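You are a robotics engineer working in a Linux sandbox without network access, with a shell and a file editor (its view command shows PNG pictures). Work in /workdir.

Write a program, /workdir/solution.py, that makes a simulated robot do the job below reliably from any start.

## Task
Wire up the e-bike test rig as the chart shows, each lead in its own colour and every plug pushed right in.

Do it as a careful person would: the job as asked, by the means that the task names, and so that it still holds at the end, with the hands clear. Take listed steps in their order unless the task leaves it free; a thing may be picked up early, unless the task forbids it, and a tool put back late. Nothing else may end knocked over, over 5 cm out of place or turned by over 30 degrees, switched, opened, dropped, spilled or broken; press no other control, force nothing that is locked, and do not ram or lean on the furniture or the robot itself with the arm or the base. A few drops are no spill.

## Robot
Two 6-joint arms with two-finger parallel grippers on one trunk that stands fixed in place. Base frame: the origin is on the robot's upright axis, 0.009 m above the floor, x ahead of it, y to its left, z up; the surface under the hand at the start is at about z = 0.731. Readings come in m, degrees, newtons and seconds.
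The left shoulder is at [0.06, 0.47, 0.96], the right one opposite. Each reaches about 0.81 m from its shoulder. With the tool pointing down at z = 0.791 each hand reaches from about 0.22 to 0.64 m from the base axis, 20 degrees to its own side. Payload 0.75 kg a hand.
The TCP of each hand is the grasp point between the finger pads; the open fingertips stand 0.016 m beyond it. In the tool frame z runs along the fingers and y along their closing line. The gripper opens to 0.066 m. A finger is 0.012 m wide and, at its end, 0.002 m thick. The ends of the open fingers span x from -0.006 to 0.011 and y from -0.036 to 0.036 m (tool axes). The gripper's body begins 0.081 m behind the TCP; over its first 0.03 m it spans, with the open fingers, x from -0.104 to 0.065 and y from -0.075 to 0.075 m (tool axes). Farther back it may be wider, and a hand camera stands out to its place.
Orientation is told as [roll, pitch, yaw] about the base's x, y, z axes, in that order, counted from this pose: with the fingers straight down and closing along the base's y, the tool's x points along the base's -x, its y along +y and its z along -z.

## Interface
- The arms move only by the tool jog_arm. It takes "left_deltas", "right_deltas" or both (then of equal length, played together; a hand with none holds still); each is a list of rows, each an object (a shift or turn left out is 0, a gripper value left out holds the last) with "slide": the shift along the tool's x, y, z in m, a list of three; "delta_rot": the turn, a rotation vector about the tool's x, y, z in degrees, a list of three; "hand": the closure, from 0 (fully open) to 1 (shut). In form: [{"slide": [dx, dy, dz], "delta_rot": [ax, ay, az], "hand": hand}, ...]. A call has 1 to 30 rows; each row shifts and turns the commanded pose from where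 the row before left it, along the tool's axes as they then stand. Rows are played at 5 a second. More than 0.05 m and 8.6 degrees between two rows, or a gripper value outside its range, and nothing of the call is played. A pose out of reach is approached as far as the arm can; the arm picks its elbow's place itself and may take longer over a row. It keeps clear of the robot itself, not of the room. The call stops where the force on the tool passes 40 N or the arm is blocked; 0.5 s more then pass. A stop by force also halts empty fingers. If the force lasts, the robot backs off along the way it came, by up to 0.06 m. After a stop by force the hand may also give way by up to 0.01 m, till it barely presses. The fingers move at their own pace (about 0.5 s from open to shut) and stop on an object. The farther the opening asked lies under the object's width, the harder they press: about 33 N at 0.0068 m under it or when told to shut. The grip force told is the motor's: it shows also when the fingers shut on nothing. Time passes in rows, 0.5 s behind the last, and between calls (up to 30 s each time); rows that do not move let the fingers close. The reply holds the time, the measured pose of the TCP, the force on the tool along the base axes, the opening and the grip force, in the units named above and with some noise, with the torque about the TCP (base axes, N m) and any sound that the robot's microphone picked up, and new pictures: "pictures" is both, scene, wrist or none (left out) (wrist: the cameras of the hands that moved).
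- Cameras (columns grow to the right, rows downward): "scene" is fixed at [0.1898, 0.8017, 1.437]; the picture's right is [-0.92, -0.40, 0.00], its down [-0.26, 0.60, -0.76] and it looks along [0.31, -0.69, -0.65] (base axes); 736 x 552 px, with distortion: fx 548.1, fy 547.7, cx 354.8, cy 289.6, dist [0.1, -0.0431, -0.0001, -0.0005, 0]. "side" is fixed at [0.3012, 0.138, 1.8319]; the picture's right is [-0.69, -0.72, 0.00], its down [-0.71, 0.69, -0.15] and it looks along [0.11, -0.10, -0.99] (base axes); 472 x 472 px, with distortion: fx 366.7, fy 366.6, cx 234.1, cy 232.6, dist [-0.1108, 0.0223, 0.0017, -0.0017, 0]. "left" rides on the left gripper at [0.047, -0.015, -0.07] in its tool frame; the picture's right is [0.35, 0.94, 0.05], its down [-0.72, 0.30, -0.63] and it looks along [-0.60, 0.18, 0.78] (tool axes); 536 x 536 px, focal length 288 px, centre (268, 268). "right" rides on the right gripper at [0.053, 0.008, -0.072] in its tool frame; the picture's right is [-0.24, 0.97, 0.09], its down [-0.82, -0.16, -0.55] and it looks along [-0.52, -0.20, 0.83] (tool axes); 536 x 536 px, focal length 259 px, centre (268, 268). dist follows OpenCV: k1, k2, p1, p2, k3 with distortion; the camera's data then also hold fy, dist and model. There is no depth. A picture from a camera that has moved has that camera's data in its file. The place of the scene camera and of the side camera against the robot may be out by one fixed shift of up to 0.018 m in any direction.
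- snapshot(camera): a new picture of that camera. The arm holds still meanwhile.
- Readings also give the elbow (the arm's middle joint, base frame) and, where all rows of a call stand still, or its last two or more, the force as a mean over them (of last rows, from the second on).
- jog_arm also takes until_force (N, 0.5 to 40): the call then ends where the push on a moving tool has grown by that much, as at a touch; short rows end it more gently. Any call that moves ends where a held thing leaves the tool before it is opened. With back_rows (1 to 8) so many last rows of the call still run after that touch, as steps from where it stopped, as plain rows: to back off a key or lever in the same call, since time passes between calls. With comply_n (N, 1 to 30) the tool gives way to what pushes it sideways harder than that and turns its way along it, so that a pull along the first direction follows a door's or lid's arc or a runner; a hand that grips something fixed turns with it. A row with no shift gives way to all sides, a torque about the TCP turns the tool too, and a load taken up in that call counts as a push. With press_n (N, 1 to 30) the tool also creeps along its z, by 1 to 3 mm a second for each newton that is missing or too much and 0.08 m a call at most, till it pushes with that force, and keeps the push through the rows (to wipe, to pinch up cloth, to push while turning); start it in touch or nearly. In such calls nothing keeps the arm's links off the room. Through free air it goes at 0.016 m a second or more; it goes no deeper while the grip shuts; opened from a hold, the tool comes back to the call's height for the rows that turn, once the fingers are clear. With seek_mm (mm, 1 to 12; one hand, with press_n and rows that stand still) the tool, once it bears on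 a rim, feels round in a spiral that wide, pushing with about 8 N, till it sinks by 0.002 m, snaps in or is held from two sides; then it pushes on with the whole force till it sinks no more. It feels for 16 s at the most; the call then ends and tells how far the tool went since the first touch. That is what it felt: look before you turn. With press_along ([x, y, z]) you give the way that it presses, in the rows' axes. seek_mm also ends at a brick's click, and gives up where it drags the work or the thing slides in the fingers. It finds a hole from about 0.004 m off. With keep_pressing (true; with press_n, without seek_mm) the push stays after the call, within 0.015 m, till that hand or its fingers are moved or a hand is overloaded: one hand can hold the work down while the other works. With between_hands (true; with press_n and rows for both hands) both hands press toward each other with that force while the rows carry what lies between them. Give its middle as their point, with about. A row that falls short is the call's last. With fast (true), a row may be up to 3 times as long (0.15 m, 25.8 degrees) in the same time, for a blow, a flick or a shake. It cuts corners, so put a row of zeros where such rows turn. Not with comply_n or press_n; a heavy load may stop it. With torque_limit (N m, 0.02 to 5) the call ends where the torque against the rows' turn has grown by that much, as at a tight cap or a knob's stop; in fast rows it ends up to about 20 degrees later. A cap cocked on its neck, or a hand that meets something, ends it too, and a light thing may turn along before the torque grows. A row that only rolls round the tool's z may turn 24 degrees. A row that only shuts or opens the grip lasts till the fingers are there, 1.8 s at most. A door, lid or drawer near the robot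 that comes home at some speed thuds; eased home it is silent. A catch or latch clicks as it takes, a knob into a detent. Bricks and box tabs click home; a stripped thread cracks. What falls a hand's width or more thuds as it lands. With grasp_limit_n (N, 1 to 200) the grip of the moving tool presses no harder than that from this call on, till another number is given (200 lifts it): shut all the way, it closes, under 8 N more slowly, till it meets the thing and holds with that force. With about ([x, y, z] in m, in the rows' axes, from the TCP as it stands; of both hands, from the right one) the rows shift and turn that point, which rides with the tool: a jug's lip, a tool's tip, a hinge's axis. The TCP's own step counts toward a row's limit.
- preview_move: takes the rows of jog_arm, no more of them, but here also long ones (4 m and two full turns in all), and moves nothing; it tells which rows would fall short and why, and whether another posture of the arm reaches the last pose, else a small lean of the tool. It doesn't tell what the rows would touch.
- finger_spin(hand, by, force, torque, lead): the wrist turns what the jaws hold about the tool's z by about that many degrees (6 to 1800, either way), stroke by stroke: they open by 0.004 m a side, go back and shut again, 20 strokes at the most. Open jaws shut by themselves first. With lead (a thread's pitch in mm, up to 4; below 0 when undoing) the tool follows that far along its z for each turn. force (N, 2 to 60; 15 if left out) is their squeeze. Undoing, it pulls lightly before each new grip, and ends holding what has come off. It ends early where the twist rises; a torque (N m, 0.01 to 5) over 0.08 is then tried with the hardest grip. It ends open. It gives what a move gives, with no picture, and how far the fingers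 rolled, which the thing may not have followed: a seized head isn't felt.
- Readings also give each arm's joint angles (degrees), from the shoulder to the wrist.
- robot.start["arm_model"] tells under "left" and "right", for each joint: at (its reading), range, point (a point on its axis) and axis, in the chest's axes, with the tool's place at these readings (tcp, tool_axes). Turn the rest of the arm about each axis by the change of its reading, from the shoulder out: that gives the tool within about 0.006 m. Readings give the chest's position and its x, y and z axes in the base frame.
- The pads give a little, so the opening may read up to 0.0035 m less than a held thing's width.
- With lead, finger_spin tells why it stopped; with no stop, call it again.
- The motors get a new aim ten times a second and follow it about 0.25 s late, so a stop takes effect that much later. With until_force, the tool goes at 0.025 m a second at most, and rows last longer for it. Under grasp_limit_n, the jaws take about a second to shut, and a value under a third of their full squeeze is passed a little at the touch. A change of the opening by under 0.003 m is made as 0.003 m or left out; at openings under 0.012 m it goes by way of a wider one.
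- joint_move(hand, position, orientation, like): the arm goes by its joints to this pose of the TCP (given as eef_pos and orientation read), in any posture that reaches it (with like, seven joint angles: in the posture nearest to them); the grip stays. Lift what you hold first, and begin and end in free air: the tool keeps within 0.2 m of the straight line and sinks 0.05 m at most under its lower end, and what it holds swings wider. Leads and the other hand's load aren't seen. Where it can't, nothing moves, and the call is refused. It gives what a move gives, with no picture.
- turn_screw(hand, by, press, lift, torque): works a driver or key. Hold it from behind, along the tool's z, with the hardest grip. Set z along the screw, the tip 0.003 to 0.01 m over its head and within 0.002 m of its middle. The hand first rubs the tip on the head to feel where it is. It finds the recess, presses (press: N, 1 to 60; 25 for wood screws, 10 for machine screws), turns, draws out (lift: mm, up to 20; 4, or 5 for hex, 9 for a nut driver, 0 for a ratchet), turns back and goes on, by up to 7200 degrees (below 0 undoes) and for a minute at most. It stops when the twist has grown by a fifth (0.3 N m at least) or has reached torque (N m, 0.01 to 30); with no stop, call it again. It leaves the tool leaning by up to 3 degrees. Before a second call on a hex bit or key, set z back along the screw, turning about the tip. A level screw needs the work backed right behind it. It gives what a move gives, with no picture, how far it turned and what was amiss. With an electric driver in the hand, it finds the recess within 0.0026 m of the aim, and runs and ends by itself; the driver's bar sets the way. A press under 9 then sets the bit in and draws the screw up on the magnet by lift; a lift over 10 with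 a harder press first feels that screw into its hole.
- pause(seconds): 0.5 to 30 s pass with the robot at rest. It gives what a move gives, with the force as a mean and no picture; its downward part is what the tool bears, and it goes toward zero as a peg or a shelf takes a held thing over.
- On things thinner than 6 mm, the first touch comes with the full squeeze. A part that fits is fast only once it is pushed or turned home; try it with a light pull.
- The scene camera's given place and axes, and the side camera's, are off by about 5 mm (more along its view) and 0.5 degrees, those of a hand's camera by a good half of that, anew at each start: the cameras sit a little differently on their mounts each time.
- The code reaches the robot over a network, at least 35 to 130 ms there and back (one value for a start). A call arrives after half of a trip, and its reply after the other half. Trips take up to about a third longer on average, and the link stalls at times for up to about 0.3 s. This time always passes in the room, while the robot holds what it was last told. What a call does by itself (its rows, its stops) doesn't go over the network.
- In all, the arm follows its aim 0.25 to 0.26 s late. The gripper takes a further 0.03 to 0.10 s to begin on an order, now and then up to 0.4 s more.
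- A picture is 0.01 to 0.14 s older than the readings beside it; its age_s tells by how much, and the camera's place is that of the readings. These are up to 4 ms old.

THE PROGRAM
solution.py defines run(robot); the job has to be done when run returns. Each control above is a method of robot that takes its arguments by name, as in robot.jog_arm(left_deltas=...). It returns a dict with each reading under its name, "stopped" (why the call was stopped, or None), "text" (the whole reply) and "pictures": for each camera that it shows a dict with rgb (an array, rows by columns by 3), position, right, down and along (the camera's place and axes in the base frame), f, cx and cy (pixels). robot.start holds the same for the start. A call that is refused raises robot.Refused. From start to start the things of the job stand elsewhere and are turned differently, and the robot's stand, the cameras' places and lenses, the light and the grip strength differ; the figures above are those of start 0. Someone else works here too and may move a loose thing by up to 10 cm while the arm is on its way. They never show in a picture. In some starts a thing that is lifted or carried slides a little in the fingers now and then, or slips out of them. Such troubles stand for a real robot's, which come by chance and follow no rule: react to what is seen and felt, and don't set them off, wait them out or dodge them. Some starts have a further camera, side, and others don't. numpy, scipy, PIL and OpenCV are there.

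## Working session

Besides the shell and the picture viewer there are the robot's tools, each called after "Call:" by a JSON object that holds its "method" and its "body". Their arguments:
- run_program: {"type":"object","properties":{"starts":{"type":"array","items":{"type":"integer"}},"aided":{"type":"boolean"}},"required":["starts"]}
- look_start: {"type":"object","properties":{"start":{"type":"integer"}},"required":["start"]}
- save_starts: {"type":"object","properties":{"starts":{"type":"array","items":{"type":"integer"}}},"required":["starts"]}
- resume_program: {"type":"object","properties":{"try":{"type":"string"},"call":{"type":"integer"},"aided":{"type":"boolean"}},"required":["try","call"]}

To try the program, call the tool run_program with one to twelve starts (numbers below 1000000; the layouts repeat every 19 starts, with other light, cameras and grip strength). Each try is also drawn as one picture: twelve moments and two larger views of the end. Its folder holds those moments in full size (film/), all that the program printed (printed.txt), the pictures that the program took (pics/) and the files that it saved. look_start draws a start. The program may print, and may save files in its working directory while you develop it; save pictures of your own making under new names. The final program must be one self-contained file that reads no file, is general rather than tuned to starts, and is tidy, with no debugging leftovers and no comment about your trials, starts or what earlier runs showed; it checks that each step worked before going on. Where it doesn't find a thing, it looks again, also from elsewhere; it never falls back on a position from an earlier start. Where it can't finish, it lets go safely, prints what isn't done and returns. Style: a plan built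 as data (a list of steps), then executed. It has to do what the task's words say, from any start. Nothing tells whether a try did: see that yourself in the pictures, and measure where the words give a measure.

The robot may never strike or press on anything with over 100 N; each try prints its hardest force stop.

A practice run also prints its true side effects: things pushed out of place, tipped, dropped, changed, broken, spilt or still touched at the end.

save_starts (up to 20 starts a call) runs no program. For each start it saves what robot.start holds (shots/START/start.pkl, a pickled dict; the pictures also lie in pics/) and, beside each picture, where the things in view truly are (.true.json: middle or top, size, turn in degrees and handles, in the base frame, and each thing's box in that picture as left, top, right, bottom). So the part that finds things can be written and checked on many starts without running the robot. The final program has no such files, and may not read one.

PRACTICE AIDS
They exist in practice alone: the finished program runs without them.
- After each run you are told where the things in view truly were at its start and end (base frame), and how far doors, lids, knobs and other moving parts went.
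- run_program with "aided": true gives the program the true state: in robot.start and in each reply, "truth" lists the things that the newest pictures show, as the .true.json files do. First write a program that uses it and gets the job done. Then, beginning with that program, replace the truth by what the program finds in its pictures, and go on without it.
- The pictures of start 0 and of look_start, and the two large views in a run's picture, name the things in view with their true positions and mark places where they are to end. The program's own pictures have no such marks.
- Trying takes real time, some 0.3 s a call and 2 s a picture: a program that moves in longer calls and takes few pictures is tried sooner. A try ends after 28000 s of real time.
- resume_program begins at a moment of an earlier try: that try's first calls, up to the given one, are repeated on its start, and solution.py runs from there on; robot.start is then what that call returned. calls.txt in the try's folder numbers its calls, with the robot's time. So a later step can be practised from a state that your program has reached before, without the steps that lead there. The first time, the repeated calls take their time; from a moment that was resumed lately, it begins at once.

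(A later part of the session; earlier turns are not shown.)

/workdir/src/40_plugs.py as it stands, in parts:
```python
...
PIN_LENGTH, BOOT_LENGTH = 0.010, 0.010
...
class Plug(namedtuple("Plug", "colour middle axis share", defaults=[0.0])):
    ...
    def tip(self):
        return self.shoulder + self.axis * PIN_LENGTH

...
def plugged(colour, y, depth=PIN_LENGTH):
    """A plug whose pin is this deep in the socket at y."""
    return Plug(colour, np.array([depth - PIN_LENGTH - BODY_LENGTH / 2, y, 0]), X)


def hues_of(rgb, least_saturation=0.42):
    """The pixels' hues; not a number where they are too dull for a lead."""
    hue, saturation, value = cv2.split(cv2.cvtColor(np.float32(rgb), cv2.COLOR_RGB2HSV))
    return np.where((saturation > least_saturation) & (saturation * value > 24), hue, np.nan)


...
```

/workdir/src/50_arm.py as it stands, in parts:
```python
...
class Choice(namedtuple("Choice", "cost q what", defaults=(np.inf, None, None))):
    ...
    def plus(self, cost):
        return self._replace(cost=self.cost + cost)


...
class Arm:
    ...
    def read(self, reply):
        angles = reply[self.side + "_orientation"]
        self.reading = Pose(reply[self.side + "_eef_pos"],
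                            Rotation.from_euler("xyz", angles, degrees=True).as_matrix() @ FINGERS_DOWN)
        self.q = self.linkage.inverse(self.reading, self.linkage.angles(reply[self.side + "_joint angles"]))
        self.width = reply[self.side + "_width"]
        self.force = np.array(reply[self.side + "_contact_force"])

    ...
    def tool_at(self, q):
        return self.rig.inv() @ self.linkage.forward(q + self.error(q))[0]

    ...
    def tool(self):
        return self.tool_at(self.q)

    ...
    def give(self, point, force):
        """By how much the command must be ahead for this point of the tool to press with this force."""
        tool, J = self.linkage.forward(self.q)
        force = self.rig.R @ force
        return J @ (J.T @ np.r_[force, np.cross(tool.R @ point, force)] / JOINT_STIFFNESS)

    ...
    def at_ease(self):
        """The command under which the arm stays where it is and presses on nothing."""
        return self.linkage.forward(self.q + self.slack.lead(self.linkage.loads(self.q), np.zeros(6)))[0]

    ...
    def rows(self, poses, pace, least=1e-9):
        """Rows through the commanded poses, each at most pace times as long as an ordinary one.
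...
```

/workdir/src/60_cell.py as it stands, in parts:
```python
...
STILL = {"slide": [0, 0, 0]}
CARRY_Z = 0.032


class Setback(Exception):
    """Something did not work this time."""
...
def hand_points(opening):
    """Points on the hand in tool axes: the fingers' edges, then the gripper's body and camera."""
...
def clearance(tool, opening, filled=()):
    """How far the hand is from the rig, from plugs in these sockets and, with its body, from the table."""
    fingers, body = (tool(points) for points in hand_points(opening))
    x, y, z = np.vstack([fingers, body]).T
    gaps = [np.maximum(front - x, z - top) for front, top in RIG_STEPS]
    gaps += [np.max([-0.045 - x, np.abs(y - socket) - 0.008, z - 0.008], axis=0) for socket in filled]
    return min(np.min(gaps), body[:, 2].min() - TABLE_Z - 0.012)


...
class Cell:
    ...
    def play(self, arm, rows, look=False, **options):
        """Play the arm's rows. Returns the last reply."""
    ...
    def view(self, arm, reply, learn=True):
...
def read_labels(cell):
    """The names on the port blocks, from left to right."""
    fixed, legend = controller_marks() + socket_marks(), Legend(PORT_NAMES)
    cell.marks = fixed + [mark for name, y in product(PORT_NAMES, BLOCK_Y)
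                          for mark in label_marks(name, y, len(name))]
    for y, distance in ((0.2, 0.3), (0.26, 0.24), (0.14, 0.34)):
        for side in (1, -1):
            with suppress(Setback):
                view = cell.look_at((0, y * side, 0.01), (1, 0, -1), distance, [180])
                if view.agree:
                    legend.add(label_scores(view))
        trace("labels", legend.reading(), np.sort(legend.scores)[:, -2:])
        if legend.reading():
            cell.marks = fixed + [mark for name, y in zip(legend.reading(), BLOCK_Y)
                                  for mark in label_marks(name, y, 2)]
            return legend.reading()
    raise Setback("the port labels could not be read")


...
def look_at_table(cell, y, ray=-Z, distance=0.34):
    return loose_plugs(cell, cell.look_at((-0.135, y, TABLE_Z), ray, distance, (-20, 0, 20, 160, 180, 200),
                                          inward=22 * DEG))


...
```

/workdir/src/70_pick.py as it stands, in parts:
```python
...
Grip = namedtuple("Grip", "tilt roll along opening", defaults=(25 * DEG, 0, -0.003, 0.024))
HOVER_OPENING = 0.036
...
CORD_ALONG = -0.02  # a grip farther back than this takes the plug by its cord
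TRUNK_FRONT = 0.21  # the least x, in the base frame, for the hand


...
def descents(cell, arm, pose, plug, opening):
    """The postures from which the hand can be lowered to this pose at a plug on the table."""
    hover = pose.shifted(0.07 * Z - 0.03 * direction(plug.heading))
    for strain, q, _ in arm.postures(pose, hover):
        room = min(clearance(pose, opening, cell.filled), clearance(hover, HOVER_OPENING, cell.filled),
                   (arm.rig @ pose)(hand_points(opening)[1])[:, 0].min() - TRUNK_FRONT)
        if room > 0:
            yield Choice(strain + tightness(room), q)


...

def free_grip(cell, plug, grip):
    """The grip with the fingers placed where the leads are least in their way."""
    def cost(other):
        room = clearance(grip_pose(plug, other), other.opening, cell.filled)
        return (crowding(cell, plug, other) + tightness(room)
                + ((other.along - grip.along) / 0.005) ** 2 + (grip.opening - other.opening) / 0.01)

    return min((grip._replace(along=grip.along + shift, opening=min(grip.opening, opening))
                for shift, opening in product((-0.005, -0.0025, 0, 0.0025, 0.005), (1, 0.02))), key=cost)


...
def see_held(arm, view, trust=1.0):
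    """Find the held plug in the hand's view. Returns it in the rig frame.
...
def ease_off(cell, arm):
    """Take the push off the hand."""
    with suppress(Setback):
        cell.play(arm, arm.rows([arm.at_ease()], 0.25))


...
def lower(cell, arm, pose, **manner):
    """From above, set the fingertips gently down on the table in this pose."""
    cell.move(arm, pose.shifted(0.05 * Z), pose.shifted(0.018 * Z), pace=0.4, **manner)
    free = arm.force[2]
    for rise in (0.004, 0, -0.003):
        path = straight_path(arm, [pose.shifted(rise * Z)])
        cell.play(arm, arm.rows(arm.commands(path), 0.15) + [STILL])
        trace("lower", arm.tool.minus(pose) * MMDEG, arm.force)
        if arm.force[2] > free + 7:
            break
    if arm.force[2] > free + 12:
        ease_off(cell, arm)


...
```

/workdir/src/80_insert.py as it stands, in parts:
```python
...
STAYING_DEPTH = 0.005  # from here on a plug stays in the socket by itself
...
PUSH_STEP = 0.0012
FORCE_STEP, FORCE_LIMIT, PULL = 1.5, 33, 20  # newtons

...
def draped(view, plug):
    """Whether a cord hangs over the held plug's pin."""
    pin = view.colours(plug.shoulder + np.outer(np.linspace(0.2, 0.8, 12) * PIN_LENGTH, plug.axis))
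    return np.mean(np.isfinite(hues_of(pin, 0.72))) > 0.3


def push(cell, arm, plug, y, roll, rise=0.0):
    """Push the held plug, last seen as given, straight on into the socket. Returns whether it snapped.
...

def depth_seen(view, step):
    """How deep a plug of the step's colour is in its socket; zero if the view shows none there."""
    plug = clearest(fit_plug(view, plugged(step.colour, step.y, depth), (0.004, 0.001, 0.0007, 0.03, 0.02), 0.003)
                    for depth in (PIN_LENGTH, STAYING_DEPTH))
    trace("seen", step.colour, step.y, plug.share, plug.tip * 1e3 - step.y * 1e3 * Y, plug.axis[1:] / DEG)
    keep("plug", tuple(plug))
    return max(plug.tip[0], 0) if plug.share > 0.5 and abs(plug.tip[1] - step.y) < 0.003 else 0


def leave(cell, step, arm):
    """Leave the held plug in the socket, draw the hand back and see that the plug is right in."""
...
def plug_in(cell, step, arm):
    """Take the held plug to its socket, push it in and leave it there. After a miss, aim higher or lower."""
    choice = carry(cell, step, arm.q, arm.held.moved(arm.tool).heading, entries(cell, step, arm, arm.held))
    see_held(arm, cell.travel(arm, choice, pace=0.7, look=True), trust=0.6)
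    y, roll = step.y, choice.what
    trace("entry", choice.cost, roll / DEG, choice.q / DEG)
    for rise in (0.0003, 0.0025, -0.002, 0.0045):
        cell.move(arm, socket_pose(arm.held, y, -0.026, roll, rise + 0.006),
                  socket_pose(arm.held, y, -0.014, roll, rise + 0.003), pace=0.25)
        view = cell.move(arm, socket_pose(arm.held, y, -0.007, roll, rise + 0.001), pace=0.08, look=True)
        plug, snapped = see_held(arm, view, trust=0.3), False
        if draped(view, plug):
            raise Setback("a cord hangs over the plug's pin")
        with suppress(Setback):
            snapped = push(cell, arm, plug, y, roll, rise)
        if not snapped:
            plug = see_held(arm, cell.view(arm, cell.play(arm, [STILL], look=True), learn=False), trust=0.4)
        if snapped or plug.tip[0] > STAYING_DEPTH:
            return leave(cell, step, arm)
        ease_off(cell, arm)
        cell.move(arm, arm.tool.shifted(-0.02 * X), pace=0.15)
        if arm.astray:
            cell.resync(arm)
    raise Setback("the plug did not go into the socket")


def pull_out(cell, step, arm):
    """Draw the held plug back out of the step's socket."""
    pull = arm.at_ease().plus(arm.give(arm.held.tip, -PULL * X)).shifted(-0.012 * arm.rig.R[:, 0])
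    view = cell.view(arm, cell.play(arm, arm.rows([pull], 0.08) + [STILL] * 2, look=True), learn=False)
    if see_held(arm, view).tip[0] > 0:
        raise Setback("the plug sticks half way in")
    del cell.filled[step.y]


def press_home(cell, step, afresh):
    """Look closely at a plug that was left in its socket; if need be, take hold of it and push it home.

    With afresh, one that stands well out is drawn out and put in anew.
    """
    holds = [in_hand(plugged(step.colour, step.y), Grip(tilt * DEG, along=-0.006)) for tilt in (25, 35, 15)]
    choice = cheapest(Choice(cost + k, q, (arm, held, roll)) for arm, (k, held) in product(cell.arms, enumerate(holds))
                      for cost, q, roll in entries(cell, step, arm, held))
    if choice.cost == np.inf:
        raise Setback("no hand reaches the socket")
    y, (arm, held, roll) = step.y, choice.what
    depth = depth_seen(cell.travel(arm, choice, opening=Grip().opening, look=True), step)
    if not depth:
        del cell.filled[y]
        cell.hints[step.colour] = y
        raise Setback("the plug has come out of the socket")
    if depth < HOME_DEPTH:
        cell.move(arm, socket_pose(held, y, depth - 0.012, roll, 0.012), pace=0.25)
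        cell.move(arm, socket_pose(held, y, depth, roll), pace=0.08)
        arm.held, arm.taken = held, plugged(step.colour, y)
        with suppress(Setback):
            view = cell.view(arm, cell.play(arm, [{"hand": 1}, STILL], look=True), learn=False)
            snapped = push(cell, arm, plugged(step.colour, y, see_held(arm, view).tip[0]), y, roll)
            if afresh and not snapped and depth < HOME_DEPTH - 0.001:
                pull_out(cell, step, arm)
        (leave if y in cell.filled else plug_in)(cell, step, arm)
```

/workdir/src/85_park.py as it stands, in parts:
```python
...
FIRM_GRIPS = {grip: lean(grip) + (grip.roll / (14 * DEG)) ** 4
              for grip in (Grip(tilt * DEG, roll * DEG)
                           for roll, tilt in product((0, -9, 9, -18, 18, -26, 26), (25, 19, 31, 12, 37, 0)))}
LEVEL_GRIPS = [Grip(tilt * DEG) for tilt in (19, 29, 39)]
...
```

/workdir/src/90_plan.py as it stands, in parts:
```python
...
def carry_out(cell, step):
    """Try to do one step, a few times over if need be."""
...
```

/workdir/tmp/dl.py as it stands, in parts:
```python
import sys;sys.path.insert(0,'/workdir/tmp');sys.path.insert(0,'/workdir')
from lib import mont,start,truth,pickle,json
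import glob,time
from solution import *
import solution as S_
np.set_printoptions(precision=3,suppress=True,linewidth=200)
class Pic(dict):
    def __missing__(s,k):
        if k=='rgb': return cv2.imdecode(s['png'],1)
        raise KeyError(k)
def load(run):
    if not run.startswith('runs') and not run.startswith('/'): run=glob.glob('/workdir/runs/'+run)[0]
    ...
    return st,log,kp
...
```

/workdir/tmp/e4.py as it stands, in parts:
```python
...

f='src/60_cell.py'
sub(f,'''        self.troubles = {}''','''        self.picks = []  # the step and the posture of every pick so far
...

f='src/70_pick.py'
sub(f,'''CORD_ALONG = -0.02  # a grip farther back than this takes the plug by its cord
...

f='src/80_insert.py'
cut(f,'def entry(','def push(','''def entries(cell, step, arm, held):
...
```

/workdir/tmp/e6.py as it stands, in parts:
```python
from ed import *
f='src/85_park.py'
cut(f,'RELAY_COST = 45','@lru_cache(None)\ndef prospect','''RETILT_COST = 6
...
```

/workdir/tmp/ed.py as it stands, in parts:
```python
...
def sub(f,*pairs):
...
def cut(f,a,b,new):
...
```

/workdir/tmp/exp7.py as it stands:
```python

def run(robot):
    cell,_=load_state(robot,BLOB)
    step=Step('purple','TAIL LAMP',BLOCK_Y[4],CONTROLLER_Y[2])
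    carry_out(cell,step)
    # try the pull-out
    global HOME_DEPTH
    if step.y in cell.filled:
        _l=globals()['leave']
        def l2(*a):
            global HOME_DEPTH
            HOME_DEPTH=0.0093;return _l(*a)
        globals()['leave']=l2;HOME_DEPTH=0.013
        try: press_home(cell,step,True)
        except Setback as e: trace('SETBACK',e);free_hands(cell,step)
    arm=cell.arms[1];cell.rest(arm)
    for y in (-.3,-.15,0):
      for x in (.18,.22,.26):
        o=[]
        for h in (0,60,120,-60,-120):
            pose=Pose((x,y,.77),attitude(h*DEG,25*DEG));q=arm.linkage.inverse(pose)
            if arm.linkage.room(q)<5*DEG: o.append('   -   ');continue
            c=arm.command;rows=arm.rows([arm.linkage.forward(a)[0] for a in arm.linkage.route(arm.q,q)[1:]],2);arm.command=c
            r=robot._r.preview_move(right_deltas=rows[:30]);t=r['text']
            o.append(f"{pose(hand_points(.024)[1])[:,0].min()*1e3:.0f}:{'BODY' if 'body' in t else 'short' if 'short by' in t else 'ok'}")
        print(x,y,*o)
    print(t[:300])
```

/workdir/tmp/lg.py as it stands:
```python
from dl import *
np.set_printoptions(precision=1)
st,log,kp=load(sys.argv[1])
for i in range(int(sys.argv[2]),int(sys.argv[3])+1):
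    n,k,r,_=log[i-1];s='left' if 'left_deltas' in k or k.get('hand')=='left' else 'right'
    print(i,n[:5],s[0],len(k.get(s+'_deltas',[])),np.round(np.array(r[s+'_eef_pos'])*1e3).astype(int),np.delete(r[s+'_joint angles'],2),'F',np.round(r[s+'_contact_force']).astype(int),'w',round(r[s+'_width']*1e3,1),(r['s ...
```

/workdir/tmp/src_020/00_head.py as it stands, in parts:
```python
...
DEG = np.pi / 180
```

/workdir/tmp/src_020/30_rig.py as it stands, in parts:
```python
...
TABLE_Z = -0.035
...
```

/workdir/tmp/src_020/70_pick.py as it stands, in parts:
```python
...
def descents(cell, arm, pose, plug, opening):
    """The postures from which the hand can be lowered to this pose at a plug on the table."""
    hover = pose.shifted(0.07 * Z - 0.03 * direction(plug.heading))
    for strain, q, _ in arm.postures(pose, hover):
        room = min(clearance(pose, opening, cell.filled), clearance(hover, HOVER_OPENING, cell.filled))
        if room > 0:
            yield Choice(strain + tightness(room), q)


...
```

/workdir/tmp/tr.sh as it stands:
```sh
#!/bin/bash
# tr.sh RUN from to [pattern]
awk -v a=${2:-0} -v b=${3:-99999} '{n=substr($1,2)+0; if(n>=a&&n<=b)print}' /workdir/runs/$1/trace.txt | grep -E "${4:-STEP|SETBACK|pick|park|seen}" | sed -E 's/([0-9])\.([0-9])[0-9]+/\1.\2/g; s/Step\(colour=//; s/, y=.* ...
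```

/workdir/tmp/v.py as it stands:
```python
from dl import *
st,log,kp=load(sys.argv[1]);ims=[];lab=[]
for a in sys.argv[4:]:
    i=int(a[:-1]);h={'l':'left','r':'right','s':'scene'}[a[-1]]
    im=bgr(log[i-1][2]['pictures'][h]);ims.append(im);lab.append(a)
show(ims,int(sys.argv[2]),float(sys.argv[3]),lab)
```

Call:
{"method": "resume_program", "body": {"try": "020_start20", "call": 250}}

```text
start 20: the program ran to its end; ended at 485 s after 116 calls; force stops 1, the hardest at 40 N; side effects: none; picture: runs/021_start20/film.png
truly, at the start (base frame, m): yellow lead middle [0.453, 0.178, 0.757]; yellow plug middle [0.461, 0.299, 0.755], turned -12.0 degrees; yellow plug middle [0.508, 0.288, 0.755], turned -12.0 degrees; red lead middle [0.485, 0.1, 0.753]; red plug middle [0.475, -0.015, 0.755], turned -161.0 degrees; red plug middle [0.526, -0.025, 0.755], turned -170.0 degrees; purple lead middle [0.51, -0.066, 0.755]; purple plug middle [0.518, -0.19, 0.755], turned 16.0 degrees; purple plug middle [0.565, -0.177, 0.755], turned 15.0 degrees; green lead middle [0.398, 0.478, 0.752]; green plug middle [0.325, 0.58, 0.755], turned 26.0 degrees; green plug middle [0.368, 0.6, 0.755], turned 25.0 degrees; orange lead middle [0.48, 0.097, 0.753]; orange plug middle [0.402, 0.198, 0.755], turned 25.0 degrees; orange plug middle [0.447, 0.214, 0.755], turned -155.0 degrees; blue lead middle [0.506, 0.463, 0.752]
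truly, at the end (base frame, m): yellow lead middle [0.479, 0.365, 0.77]; yellow plug middle [0.592, 0.416, 0.784], turned -132.0 degrees; yellow plug middle [0.602, 0.331, 0.783], turned -158.0 degrees; red lead middle [0.495, 0.095, 0.753]; red plug middle [0.466, -0.021, 0.755], turned -174.0 degrees; red plug middle [0.54, -0.033, 0.755], turned 12.0 degrees; purple lead middle [0.533, 0.101, 0.771]; purple plug middle [0.648, -0.035, 0.783], turned 107.0 degrees; purple plug middle [0.612, 0.251, 0.783], turned -75.0 degrees; green lead middle [0.397, 0.478, 0.752]; green plug middle [0.325, 0.58, 0.755], turned -155.0 degrees; green plug middle [0.368, 0.6, 0.755], turned -155.0 degrees; orange lead middle [0.48, 0.088, 0.753]; orange plug middle [0.38, 0.174, 0.755], turned -145.0 degrees; orange plug middle [0.474, 0.221, 0.755], turned -164.0 degrees; blue lead middle [0.512, 0.081, 0.767]
0.18 -0.3 33:BODY 80:BODY 130:BODY 80:BODY 130:BODY
0.22 -0.3 73:BODY 120:BODY 170:BODY 120:BODY 170:BODY
0.26 -0.3 113:BODY 160:BODY 210:ok 160:BODY 210:ok
0.18 -0.15 33:BODY 80:BODY 130:BODY 80:BODY 130:BODY
0.22 -0.15 73:BODY 120:BODY 170:BODY 120:BODY 170:BODY
0.26 -0.15 113:BODY 160:BODY 210:ok 160:BODY 210:ok
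0.18 0 33:BODY 80:BODY 130:BODY 80:BODY 130:BODY
0.22 0 73:BODY 120:BODY 170:BODY 120:BODY 170:BODY
0.26 0 113:BODY 160:BODY 210:ok 160:BODY    -   
right hand would fall short: row 8 (row 8: the arm would meet the robot's body; short by 0.016 m and 3.0 degrees; no clear posture reaches the last pose from here; it does with the tool turned by [13.0, 7.0, 0.0] degrees about the base axes)
real 669 cpu 14 pics 13
```

```bash
cd /workdir/tmp && ./tr.sh 021_start20 0 200 "STEP|SETBACK|pick|park|retilt|entry|grasp|held|seen|lower|!!" 170 40; python3 lg.py 021_start20 62 72
```

```text
#0 STEP 'purple', 'TAIL LAMP'
#1 pick 14.9 right [-194.4 -293.8 -31.3] -82.0 [12.0 9.0 -3.0] True [52.4 58.3 38.9 -17.4 83.4 -49.6]
#5 lower [-3.0 -2.3 0.3 -0.8 0.8 0.0] [-2.9 -2.9 3.4]
#6 lower [-0.2 -0.6 0.4 -0.4 0.1 0.2] [4.2 4.1 -0.5]
#7 lower [-0.1 -0.7 0.3 -0.2 -0.0 0.3] [-4.2 -5.0 10.2]
#8 grasp -3.0 24.0 11.2
#9 held 0.8 [4.3 -0.0 11.5] [56.0 -0.1 12.0] tip [-192.6 -298.9 30.9] [-56.7 -0.0] w 11.2
#10 retilt 15.6 [-120.6 -225.6 -18.7] 28.6 39.0
#12 lower [3.8 2.8 13.1 0.4 -0.8 0.3] [-1.1 -1.0 6.2]
#13 lower [1.6 2.1 4.6 0.2 -0.4 0.4] [-1.0 -2.3 4.8]
#14 lower [1.6 2.0 4.0 0.3 -0.4 0.4] [-1.3 -0.8 6.1]
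#15 held 0.9 [3.8 -0.0 11.8] [54.2 -0.1 18.3] tip [-90.4 -208.9 43.9] [25.7 20.4] w 11.2
#15 SETBACK the right arm cannot reach there
#20 STEP 'purple', 'TAIL LAMP'
#22 pick 19.9 right [-100.4 -222.5 -30.4] -21.4 [31.0 18.0 -3.0] True [53.6 55.5 50.1 -31.5 50.1 -92.5]
#25 lower [2.5 -1.0 5.9 -0.1 -0.0 0.1] [-2.9 -5.0 2.2]
#26 lower [2.9 0.4 4.1 0.0 -0.6 0.0] [0.5 0.8 0.8]
#27 lower [2.0 2.4 2.1 0.1 -0.5 0.2] [-1.1 -2.0 3.0]
#28 grasp -3.0 24.0 11.2
#29 held 0.9 [1.8 -0.4 16.0] [47.0 1.0 32.7] tip [-97.7 -225.1 30.0] [-20.5 -4.1] w 11.1
#30 held 0.9 [1.2 -0.5 17.3] [46.0 0.7 34.0] tip [-38.7 -268.3 30.5] [1.0 -1.5] w 11.3
#30 entry 7.0 28.0 [38.6 50.9 65.3 5.1 20.3 -146.3]
#32 held 0.9 [2.1 -0.1 15.2] [46.2 0.1 33.7] tip [-8.2 -269.8 2.4] [0.7 -0.1] w 11.3
#56 seen purple -0.2 0.8 [10.5 0.1 -0.4] [-0.7 0.7]
#57 seen purple -0.2 0.9 [10.4 -0.0 0.1] [-0.3 0.1]
#60 held 0.9 [6.4 -0.1 12.5] [46.7 0.2 33.2] tip [10.0 -269.4 -0.4] [-0.0 -0.6] w 11.3
#67 !! 468.8 stopped in row 2 (right hand): the force on the tool passed its limit at 40 N (the readings are from after the stop); the commanded pose is now the measured 
#70 seen purple -0.2 0.8 [10.3 0.3 -0.5] [-0.9 0.8]
62 jog_a r 2 [633 -34 787] [  36.6   66.4   41.4    5.2   29.5 -146.4] F [-12  -8   5] w 11.2 
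63 jog_a r 2 [633 -34 787] [  36.7   66.4   41.4    4.8   29.5 -145.9] F [-14  -8   4] w 11.2 
64 jog_a r 2 [632 -34 786] [  36.6   66.6   41.     5.2   29.9 -146.2] F [-26 -14   8] w 11.2 
65 jog_a r 2 [632 -34 786] [  36.6   66.7   40.8    5.4   30.2 -146.3] F [-27 -14   8] w 11.2 
66 jog_a r 2 [633 -34 786] [  36.6   66.9   40.4    4.8   30.5 -145.9] F [-28 -13   8] w 11.2 
67 jog_a r 2 [633 -34 786] [  36.6   67.2   39.6    4.8   31.2 -145.8] F [-4 -4  6] w 11.2 row 2 (right hand): the force on the to
68 jog_a r 2 [633 -34 786] [  36.6   67.2   39.7    5.1   31.1 -146. ] F [-9 -6  3] w 11.2 
69 jog_a r 1 [636 -33 788] [  36.5   67.2   39.6    4.5   30.4 -145.8] F [ 0 -1 -2] w 24.2 
70 jog_a r 8 [615 -35 853] [  37.7   54.4   53.4    2.7   27.3 -143.7] F [ 8  6 -3] w 24.2 
71 joint r 0 [615 -35 853] [  37.7   54.4   53.4    2.9   27.3 -144.1] F [-3 -2  0] w 24.2 
72 jog_a r 13 [ 359 -430  981] [  7.7  -8.8 115.3  -0.3  73.3   8. ] F [4 1 0] w 24.2 
```

View /workdir/start0/pics/000_scene.png

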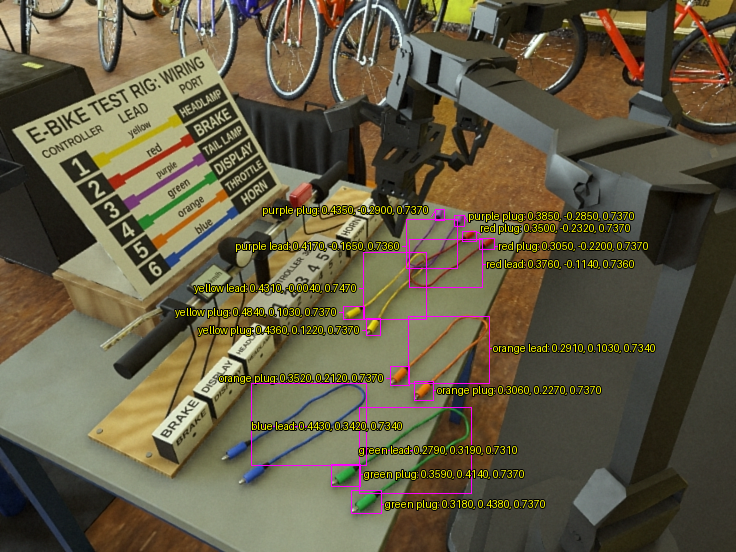

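```bash
cd /workdir/tmp && cat > e7.py <<'E'
from ed import *
import re,glob
for f in glob.glob('src/*.py'):
    s=open(f).read();s=re.sub(r'clearance\(','clearance(arm, ',s);open(f,'w').write(s)
f='src/60_cell.py'
sub(f,'''    """How far the hand is from the rig, from plugs in these sockets and, with its body, from the table."""''',
'''    """How far the hand is from the rig, from plugs in these sockets and, with its body, from table and trunk."""''',
'body[:, 2].min() - TABLE_Z - 0.012)','body[:, 2].min() - TABLE_Z - 0.012, arm.rig(body)[:, 0].min() - TRUNK_FRONT)',
'CARRY_Z = 0.032\n','CARRY_Z = 0.032\nTRUNK_FRONT = 0.205  # in the base frame\n',
'''                   key=lambda path: min(0.015, *(clearance(arm, arm.tool_at(q), arm.width, self.filled) for q in path)))''',
'''                   key=lambda path: min(0.015, *(clearance(arm, arm.tool_at(q), arm.width, self.filled)
                                                 for q in path)))''')
f='src/70_pick.py'
sub(f,'''TRUNK_FRONT = 0.21  # the least x, in the base frame, for the hand
''','',''' HOVER_OPENING, cell.filled),
                   (arm.rig @ pose)(hand_points(opening)[1])[:, 0].min() - TRUNK_FRONT)''',''' HOVER_OPENING, cell.filled))''',
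'def free_grip(cell, plug','def free_grip(cell, arm, plug','free_grip(cell, plug','free_grip(cell, arm, plug',
'for rise in (0.004, 0, -0.003):','for rise in (0.004, 0, -0.003, -0.006, -0.009, -0.012):',
'if arm.force[2] > free + 7:','if arm.force[2] > free + 7 or rise < 0 and arm.tool.p[2] < pose.p[2] + 0.0005:')
f='src/80_insert.py'
sub(f,'''hues_of(pin, 0.72))) > 0.3''','''hues_of(pin, 0.65))) > 0.15''',
'''def depth_seen(''','''def try_push(cell, arm, *aim):
    """Push the held plug and tell how deep its pin then is."""
    with suppress(Setback):
        if push(cell, arm, *aim):
            return PIN_LENGTH
    return see_held(arm, cell.view(arm, cell.play(arm, [STILL], look=True), learn=False), trust=0.4).tip[0]


def depth_seen(''','plug, snapped = see_held(arm, view, trust=0.3), False','plug = see_held(arm, view, trust=0.3)')
cut(f,'''        with suppress(Setback):
            snapped = push(cell, arm, plug, y''','            return leave(','''        if try_push(cell, arm, plug, y, roll, rise) > STAYING_DEPTH:
''')
sub(f,'''            snapped = push(cell, arm, plugged(''','''            depth = try_push(cell, arm, plugged(''','if afresh and not snapped and depth','if afresh and depth')
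E
python3 e7.py; sed -i '/arm=cell.arms\[1\];cell.rest/,$d' exp7.py; cd ..; ./mk.sh tmp/blob.py tmp/exp7.py; grep -n "clearance(" src/* | cut -c1-150
```

```text
src/60_cell.py:29:def clearance(arm, tool, opening, filled=()):
src/60_cell.py:123:                   key=lambda path: min(0.015, *(clearance(arm, arm.tool_at(q), arm.width, self.filled)
src/60_cell.py:158:                    if clearance(arm, pose, FULL_OPENING) > 0.035:
src/70_pick.py:32:        room = min(clearance(arm, pose, opening, cell.filled), clearance(arm, hover, HOVER_OPENING, cell.filled))
src/70_pick.py:63:        room = clearance(arm, grip_pose(plug, other), other.opening, cell.filled)
src/70_pick.py:145:    way = [drawn] if buried and clearance(arm, drawn, arm.width, cell.filled) > 0.003 else []
src/80_insert.py:23:            if clearance(arm, home, Grip().opening, cell.filled.keys() - {step.y}) > 0.001:
src/90_plan.py:109:                    sink = min(clearance(arm, arm.tool, arm.width), arm.tool.p[2] - TABLE_Z - FINGERTIP - 0.005)
```

Call:
{"method": "resume_program", "body": {"try": "020_start20", "call": 250}}

```text
start 20: the program ran to its end; ended at 486 s after 75 calls; force stops 1, the hardest at 40 N; side effects: none; picture: runs/022_start20/film.png
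truly, at the start (base frame, m): yellow lead middle [0.453, 0.178, 0.757]; yellow plug middle [0.461, 0.299, 0.755], turned -12.0 degrees; yellow plug middle [0.508, 0.288, 0.755], turned -12.0 degrees; red lead middle [0.485, 0.1, 0.753]; red plug middle [0.475, -0.015, 0.755], turned -161.0 degrees; red plug middle [0.526, -0.025, 0.755], turned -170.0 degrees; purple lead middle [0.51, -0.066, 0.755]; purple plug middle [0.518, -0.19, 0.755], turned 16.0 degrees; purple plug middle [0.565, -0.177, 0.755], turned 15.0 degrees; green lead middle [0.398, 0.478, 0.752]; green plug middle [0.325, 0.58, 0.755], turned 26.0 degrees; green plug middle [0.368, 0.6, 0.755], turned 25.0 degrees; orange lead middle [0.48, 0.097, 0.753]; orange plug middle [0.402, 0.198, 0.755], turned 25.0 degrees; orange plug middle [0.447, 0.214, 0.755], turned -155.0 degrees; blue lead middle [0.506, 0.463, 0.752]
truly, at the end (base frame, m): yellow lead middle [0.479, 0.365, 0.77]; yellow plug middle [0.592, 0.416, 0.784], turned -132.0 degrees; yellow plug middle [0.602, 0.331, 0.783], turned -158.0 degrees; red lead middle [0.489, 0.098, 0.753]; red plug middle [0.466, -0.021, 0.755], turned 6.0 degrees; red plug middle [0.538, -0.026, 0.755], turned 11.0 degrees; purple lead middle [0.532, 0.101, 0.771]; purple plug middle [0.646, -0.035, 0.783], turned 102.0 degrees; purple plug middle [0.612, 0.251, 0.783], turned -83.0 degrees; green lead middle [0.397, 0.478, 0.752]; green plug middle [0.325, 0.58, 0.755], turned -155.0 degrees; green plug middle [0.368, 0.6, 0.755], turned -155.0 degrees; orange lead middle [0.48, 0.088, 0.753]; orange plug middle [0.38, 0.174, 0.755], turned -146.0 degrees; orange plug middle [0.474, 0.222, 0.755], turned -164.0 degrees; blue lead middle [0.512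, 0.081, 0.767]
real 206 cpu 14 pics 14
```

```bash
cd /workdir/tmp && ./tr.sh 022_start20 0 200 "STEP|SETBACK|pick|park|retilt|entry|grasp|held|seen|lower|!!" 170 40
```

```text
#0 STEP 'purple', 'TAIL LAMP'
#1 pick 14.7 right [-194.4 -293.7 -31.1] -81.5 [12.0 9.0 -3.0] True [52.4 58.1 39.4 -17.4 83.1 -50.0]
#5 lower [-1.2 0.2 1.3 -0.0 0.2 0.1] [0.4 0.9 0.6]
#6 lower [-0.8 0.3 0.3 -0.2 0.2 0.2] [-2.4 -2.2 5.3]
#7 lower [-0.7 0.3 0.3 -0.2 0.1 0.3] [-3.8 -2.8 8.9]
#8 grasp -3.0 24.0 11.2
#9 held 0.8 [5.5 0.0 11.6] [55.8 -0.0 12.6] tip [-192.7 -300.2 32.4] [-56.7 -0.6] w 11.2
#10 retilt 15.6 [-120.6 -225.6 -18.7] 28.6 39.0
#12 lower [1.2 2.6 10.6 0.5 -0.6 0.1] [0.1 1.4 2.9]
#13 lower [2.4 3.9 9.3 0.6 -0.6 0.1] [-2.2 -3.9 5.3]
#14 lower [3.2 4.5 8.6 1.0 -1.2 0.2] [2.5 3.0 5.0]
#15 lower [3.2 4.6 8.5 0.8 -1.1 0.6] [-1.7 -1.8 9.9]
#16 held 0.8 [5.3 0.1 11.8] [55.5 -0.1 13.9] tip [-89.9 -208.7 47.3] [25.0 24.6] w 11.2
#16 SETBACK the right arm cannot reach there
#21 STEP 'purple', 'TAIL LAMP'
#23 pick 21.9 right [-98.1 -219.5 -30.8] -21.9 [31.0 18.0 -3.0] True [53.8 56.9 47.4 -31.3 51.5 -92.7]
#26 lower [4.3 2.6 6.9 0.6 -0.9 0.0] [0.3 1.8 1.0]
#27 lower [3.2 2.3 5.3 0.4 -0.5 -0.1] [6.3 8.2 -0.7]
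#28 lower [1.3 4.2 3.3 0.5 -1.0 0.7] [-0.5 1.1 7.7]
#29 lower [1.5 4.4 3.2 0.3 -0.9 0.2] [-3.8 -4.4 8.0]
#30 lower [2.6 6.0 2.3 0.6 -1.3 0.8] [0.7 1.5 9.7]
#31 grasp -3.0 24.0 11.2
#32 held 0.9 [3.2 -0.3 14.8] [47.3 0.8 32.3] tip [-97.0 -223.7 31.5] [-20.9 -3.5] w 11.2
#33 held 1.0 [2.6 -0.5 16.6] [46.4 0.6 33.5] tip [-37.3 -269.1 28.9] [0.6 -1.1] w 11.2
#33 entry 7.4 28.0 [38.6 51.2 64.8 5.5 21.0 -146.5]
#35 held 0.9 [2.7 -0.5 16.4] [46.1 0.6 34.0] tip [-6.8 -267.1 -0.1] [0.6 -1.2] w 11.2
#60 seen purple -0.2 0.9 [10.7 0.2 -0.4] [-0.6 0.6]
#61 seen purple -0.2 0.9 [10.3 -0.2 0.3] [-0.6 0.3]
#64 held 1.0 [6.1 0.0 14.0] [46.7 0.2 33.1] tip [9.8 -269.7 0.0] [-0.0 -0.4] w 11.2
#70 !! 474.0 stopped in row 2 (right hand): the force on the tool passed its limit at 40 N (the readings are from after the stop); the commanded pose is now the measured 
#71 held 0.9 [5.7 -0.1 13.8] [47.0 -0.2 32.6] tip [9.9 -269.2 -0.6] [0.0 -0.6] w 11.2
#72 !! 481.3 stopped in row 28 (right hand): the arm was blocked; the commanded pose is now the measured one
#75 seen purple -0.2 0.8 [8.9 -0.0 -0.3] [-2.1 0.5]
#75 SETBACK the plug is not right in
```

```bash
cd /workdir/tmp && python3 lg.py 022_start20 10 16; python3 lg.py 022_start20 71 73; python3 v.py 022_start20 3 0.8 9r 16r 23r; ls ../runs/022_start20/film | head -20
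```

```text
10 jog_a r 21 [507 -16 832] [  48.    44.4   74.3  -20.1   24.7 -154.1] F [ 4  4 -2] w 11.2 
11 jog_a r 6 [532   3 781] [  47.3   55.8   62.5  -18.6   24.7 -156. ] F [-4 -5  2] w 11.2 
12 jog_a r 4 [534   4 775] [  47.3   56.7   62.6  -20.1   22.7 -154.3] F [0 1 3] w 11.2 
13 jog_a r 2 [535   6 774] [  47.3   57.2   61.8  -19.9   22.9 -154.6] F [-2 -4  5] w 11.2 
14 jog_a r 3 [536   7 773] [  47.3   57.3   62.1  -20.8   21.8 -153.7] F [2 3 5] w 11.2 
15 jog_a r 2 [536   7 773] [  47.2   57.4   62.   -19.9   21.9 -155. ] F [-2 -2 10] w 11.2 
16 jog_a r 9 [535   2 826] [  47.1   51.2   62.6  -16.3   28.4 -158.6] F [ 4  5 -3] w 11.2 
71 jog_a r 1 [632 -34 788] [  36.6   66.5   40.9    4.7   30.5 -145.8] F [-6 -4  6] w 11.2 
72 jog_a r 30 [630 -34 788] [  36.9   65.6   42.7    3.6   29.  -144.4] F [ 3  2 -2] w 11.2 row 28 (right hand): the arm was blocke
73 jog_a r 2 [630 -34 788] [  36.9   65.6   42.6    3.6   29.3 -144.1] F [-5 -3 -7] w 11.2 
00_356s.png
01_375s.png
02_375s.png
03_396s.png
04_396s.png
05_417s.png
06_417s.png
07_440s.png
08_440s.png
09_464s.png
10_464s.png
11_486s.png
```

View /workdir/tmp/m.jpg

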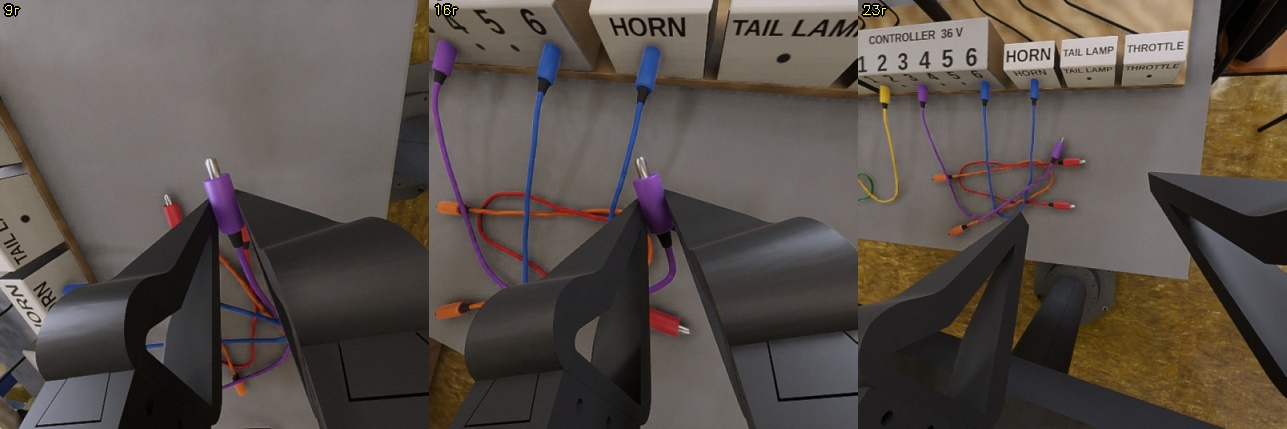

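```bash
cd /workdir/tmp && cat > e8.py <<'E'
from ed import *
sub('src/85_park.py','(Grip(tilt * DEG, roll * DEG)\n','(Grip(tilt * DEG, roll * DEG, Grip().along if tilt > 15 else 0.002)\n')
f='src/80_insert.py'
cut(f,'    pull = arm.at_ease()','''        raise Setback("the plug sticks''','''    for force in np.arange(4, PULL_LIMIT, FORCE_STEP):
        if arm.tool(arm.held.tip)[0] > -0.002:
            cell.play(arm, arm.rows([arm.at_ease().plus(arm.give(arm.held.tip, -force * X))], 0.15))
    ease_off(cell, arm)
    if depth_held(cell, arm) > 0:
''')
sub(f,'FORCE_LIMIT, PULL = 1.5, 33, 20','FORCE_LIMIT, PULL_LIMIT = 1.5, 33, 30','''    return see_held(arm, cell.view(arm, cell.play(arm, [STILL], look=True), learn=False), trust=0.4).tip[0]
''','''    return depth_held(cell, arm)
''','def try_push(','''def depth_held(cell, arm):
    """Look how deep the held plug's pin is in its socket."""
    return see_held(arm, cell.view(arm, cell.play(arm, [STILL], look=True), learn=False), trust=0.4).tip[0]


def try_push(''')
sub('tmp/exp7.py','    carry_out(','    look_at_table(cell,-.15);look_at_table(cell,-.25,.45*X-Z,.25)\n    carry_out(')
E
python3 e8.py; cd ..; ./mk.sh tmp/blob.py tmp/exp7.py
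```

```text
(no output)
```

Call:
{"method": "resume_program", "body": {"try": "020_start20", "call": 250}}

```text
start 20: the program ran to its end; ended at 498 s after 86 calls; force stops 1, the hardest at 40 N; side effects: rig purple lead is still touched; picture: runs/023_start20/film.png
truly, at the start (base frame, m): yellow lead middle [0.453, 0.178, 0.757]; yellow plug middle [0.461, 0.299, 0.755], turned -12.0 degrees; yellow plug middle [0.508, 0.288, 0.755], turned -12.0 degrees; red lead middle [0.485, 0.1, 0.753]; red plug middle [0.475, -0.015, 0.755], turned -161.0 degrees; red plug middle [0.526, -0.025, 0.755], turned -170.0 degrees; purple lead middle [0.51, -0.066, 0.755]; purple plug middle [0.518, -0.19, 0.755], turned 16.0 degrees; purple plug middle [0.565, -0.177, 0.755], turned 15.0 degrees; green lead middle [0.398, 0.478, 0.752]; green plug middle [0.325, 0.58, 0.755], turned 26.0 degrees; green plug middle [0.368, 0.6, 0.755], turned 25.0 degrees; orange lead middle [0.48, 0.097, 0.753]; orange plug middle [0.402, 0.198, 0.755], turned 25.0 degrees; orange plug middle [0.447, 0.214, 0.755], turned -155.0 degrees; blue lead middle [0.506, 0.463, 0.752]
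truly, at the end (base frame, m): yellow lead middle [0.479, 0.365, 0.77]; yellow plug middle [0.592, 0.416, 0.784], turned -132.0 degrees; yellow plug middle [0.602, 0.331, 0.783], turned -158.0 degrees; red lead middle [0.486, 0.1, 0.753]; red plug middle [0.466, -0.021, 0.755], turned -174.0 degrees; red plug middle [0.529, -0.022, 0.755], turned -169.0 degrees; purple lead middle [0.532, 0.105, 0.773]; purple plug middle [0.647, -0.035, 0.783], turned -70.0 degrees; purple plug middle [0.612, 0.251, 0.783], turned -88.0 degrees; green lead middle [0.397, 0.478, 0.752]; green plug middle [0.325, 0.58, 0.755], turned -155.0 degrees; green plug middle [0.368, 0.6, 0.755], turned -155.0 degrees; orange lead middle [0.48, 0.089, 0.753]; orange plug middle [0.38, 0.174, 0.755], turned -145.0 degrees; orange plug middle [0.474, 0.221, 0.755], turned -164.0 degrees; blue lead middle [0.512, 0.081, 0.767]
real 239 cpu 14 pics 17
```

```bash
cd /workdir/tmp && ./tr.sh 023_start20 0 200 "STEP|SETBACK|pick|park|retilt|entry|grasp|held|seen|lower|!!" 170 40
```

```text
#3 STEP 'purple', 'TAIL LAMP'
#4 pick 14.1 right [-194.6 -292.6 -30.4] -82.1 [12.0 9.0 2.0] True [52.1 57.5 40.5 -17.4 82.6 -49.6]
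#7 lower [0.3 -0.2 2.4 0.1 -0.0 -0.4] [0.1 1.0 1.7]
#8 lower [-0.0 -0.6 0.0 -0.3 -0.0 0.2] [-4.1 -2.9 6.8]
#9 lower [0.3 -0.6 -0.0 -0.2 -0.1 0.2] [-2.4 -1.7 11.1]
#10 grasp 2.0 24.0 11.3
#11 held 0.7 [1.4 0.6 8.2] [56.3 -0.4 10.2] tip [-192.6 -299.9 34.8] [-56.6 2.2] w 11.2
#12 retilt 15.4 [-120.6 -225.6 -18.7] 28.6 39.0
#14 lower [4.6 3.4 15.9 0.9 -1.2 -0.1] [-3.7 -3.3 7.5]
#15 lower [4.7 3.3 14.0 1.0 -1.2 -0.0] [1.7 0.9 9.4]
#16 held 0.8 [0.3 0.4 8.5] [54.3 -0.1 18.1] tip [-95.4 -212.3 45.6] [25.5 20.5] w 11.2
#16 SETBACK the right arm cannot reach there
#21 STEP 'purple', 'TAIL LAMP'
#23 pick 19.0 right [-104.3 -217.5 -30.0] -18.8 [31.0 18.0 -3.0] True [53.8 54.4 52.3 -30.8 47.9 -94.7]
#26 lower [1.3 -0.9 4.3 -0.1 -0.1 -0.3] [-4.7 -4.7 1.7]
#27 lower [2.6 0.5 3.6 0.0 -0.5 0.4] [1.7 0.8 3.4]
#28 lower [3.2 0.1 3.1 0.2 -0.9 -0.0] [0.0 0.6 6.3]
#29 lower [5.4 0.5 2.5 0.0 -0.9 0.3] [-3.2 -6.0 6.0]
#30 lower [6.3 0.5 2.0 0.5 -1.2 0.0] [1.1 1.7 10.2]
#31 grasp -3.0 24.0 11.4
#32 held 0.9 [-2.6 -0.5 13.5] [48.6 0.0 30.2] tip [-107.0 -216.8 29.3] [-18.3 -0.8] w 11.4
#33 retilt 15.1 [-92.1 -269.8 -18.7] 0.0 39.0
#35 lower [-0.2 0.9 2.9 0.3 -0.1 -0.4] [-2.9 -3.7 2.4]
#36 lower [-0.0 2.0 -0.3 -0.0 0.0 0.2] [-3.4 -3.6 2.5]
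#37 lower [0.6 2.3 -0.8 0.3 -0.4 0.0] [0.6 2.8 8.5]
#38 held 0.8 [-1.9 -0.1 11.4] [45.2 -0.1 35.1] tip [-60.7 -265.9 36.1] [0.5 1.6] w 11.4
#39 held 0.8 [-2.3 -0.3 12.4] [45.2 -0.0 35.1] tip [-41.9 -270.2 30.8] [0.0 -0.1] w 11.4
#39 entry 7.7 28.0 [39.4 51.6 65.2 -3.8 17.7 -136.3]
#41 held 0.8 [-1.7 -0.1 11.0] [45.2 -0.0 35.1] tip [-7.0 -268.8 2.1] [-0.0 0.3] w 11.4
#65 seen purple -0.2 0.7 [10.4 0.2 -0.2] [-0.1 -0.0]
#66 seen purple -0.2 0.9 [10.4 -0.1 0.2] [-0.4 0.3]
#69 held 0.9 [6.1 -0.0 12.6] [46.4 0.4 33.5] tip [9.9 -269.8 0.1] [0.0 -0.8] w 11.4
#77 held 0.8 [5.1 -0.4 14.4] [46.5 -0.0 33.3] tip [10.4 -268.0 -2.3] [0.5 -1.8] w 11.4
#83 !! 494.2 right hand out of reach, approached as far as the arm can: row 2 (row 2: joint 2 at its end (1 is at the shoulder); short by 0.0 m and 0.0 degrees)
#86 !! 497.9 stopped in row 6 (right hand): the force on the tool passed its limit at 40 N (the readings are from after the stop); the commanded pose is now the measured 
#86 SETBACK a move was cut short (stopped in row 6 (right hand): the force on the tool passed its limit at 40 N (the readings are from after the stop); the commanded pose
```

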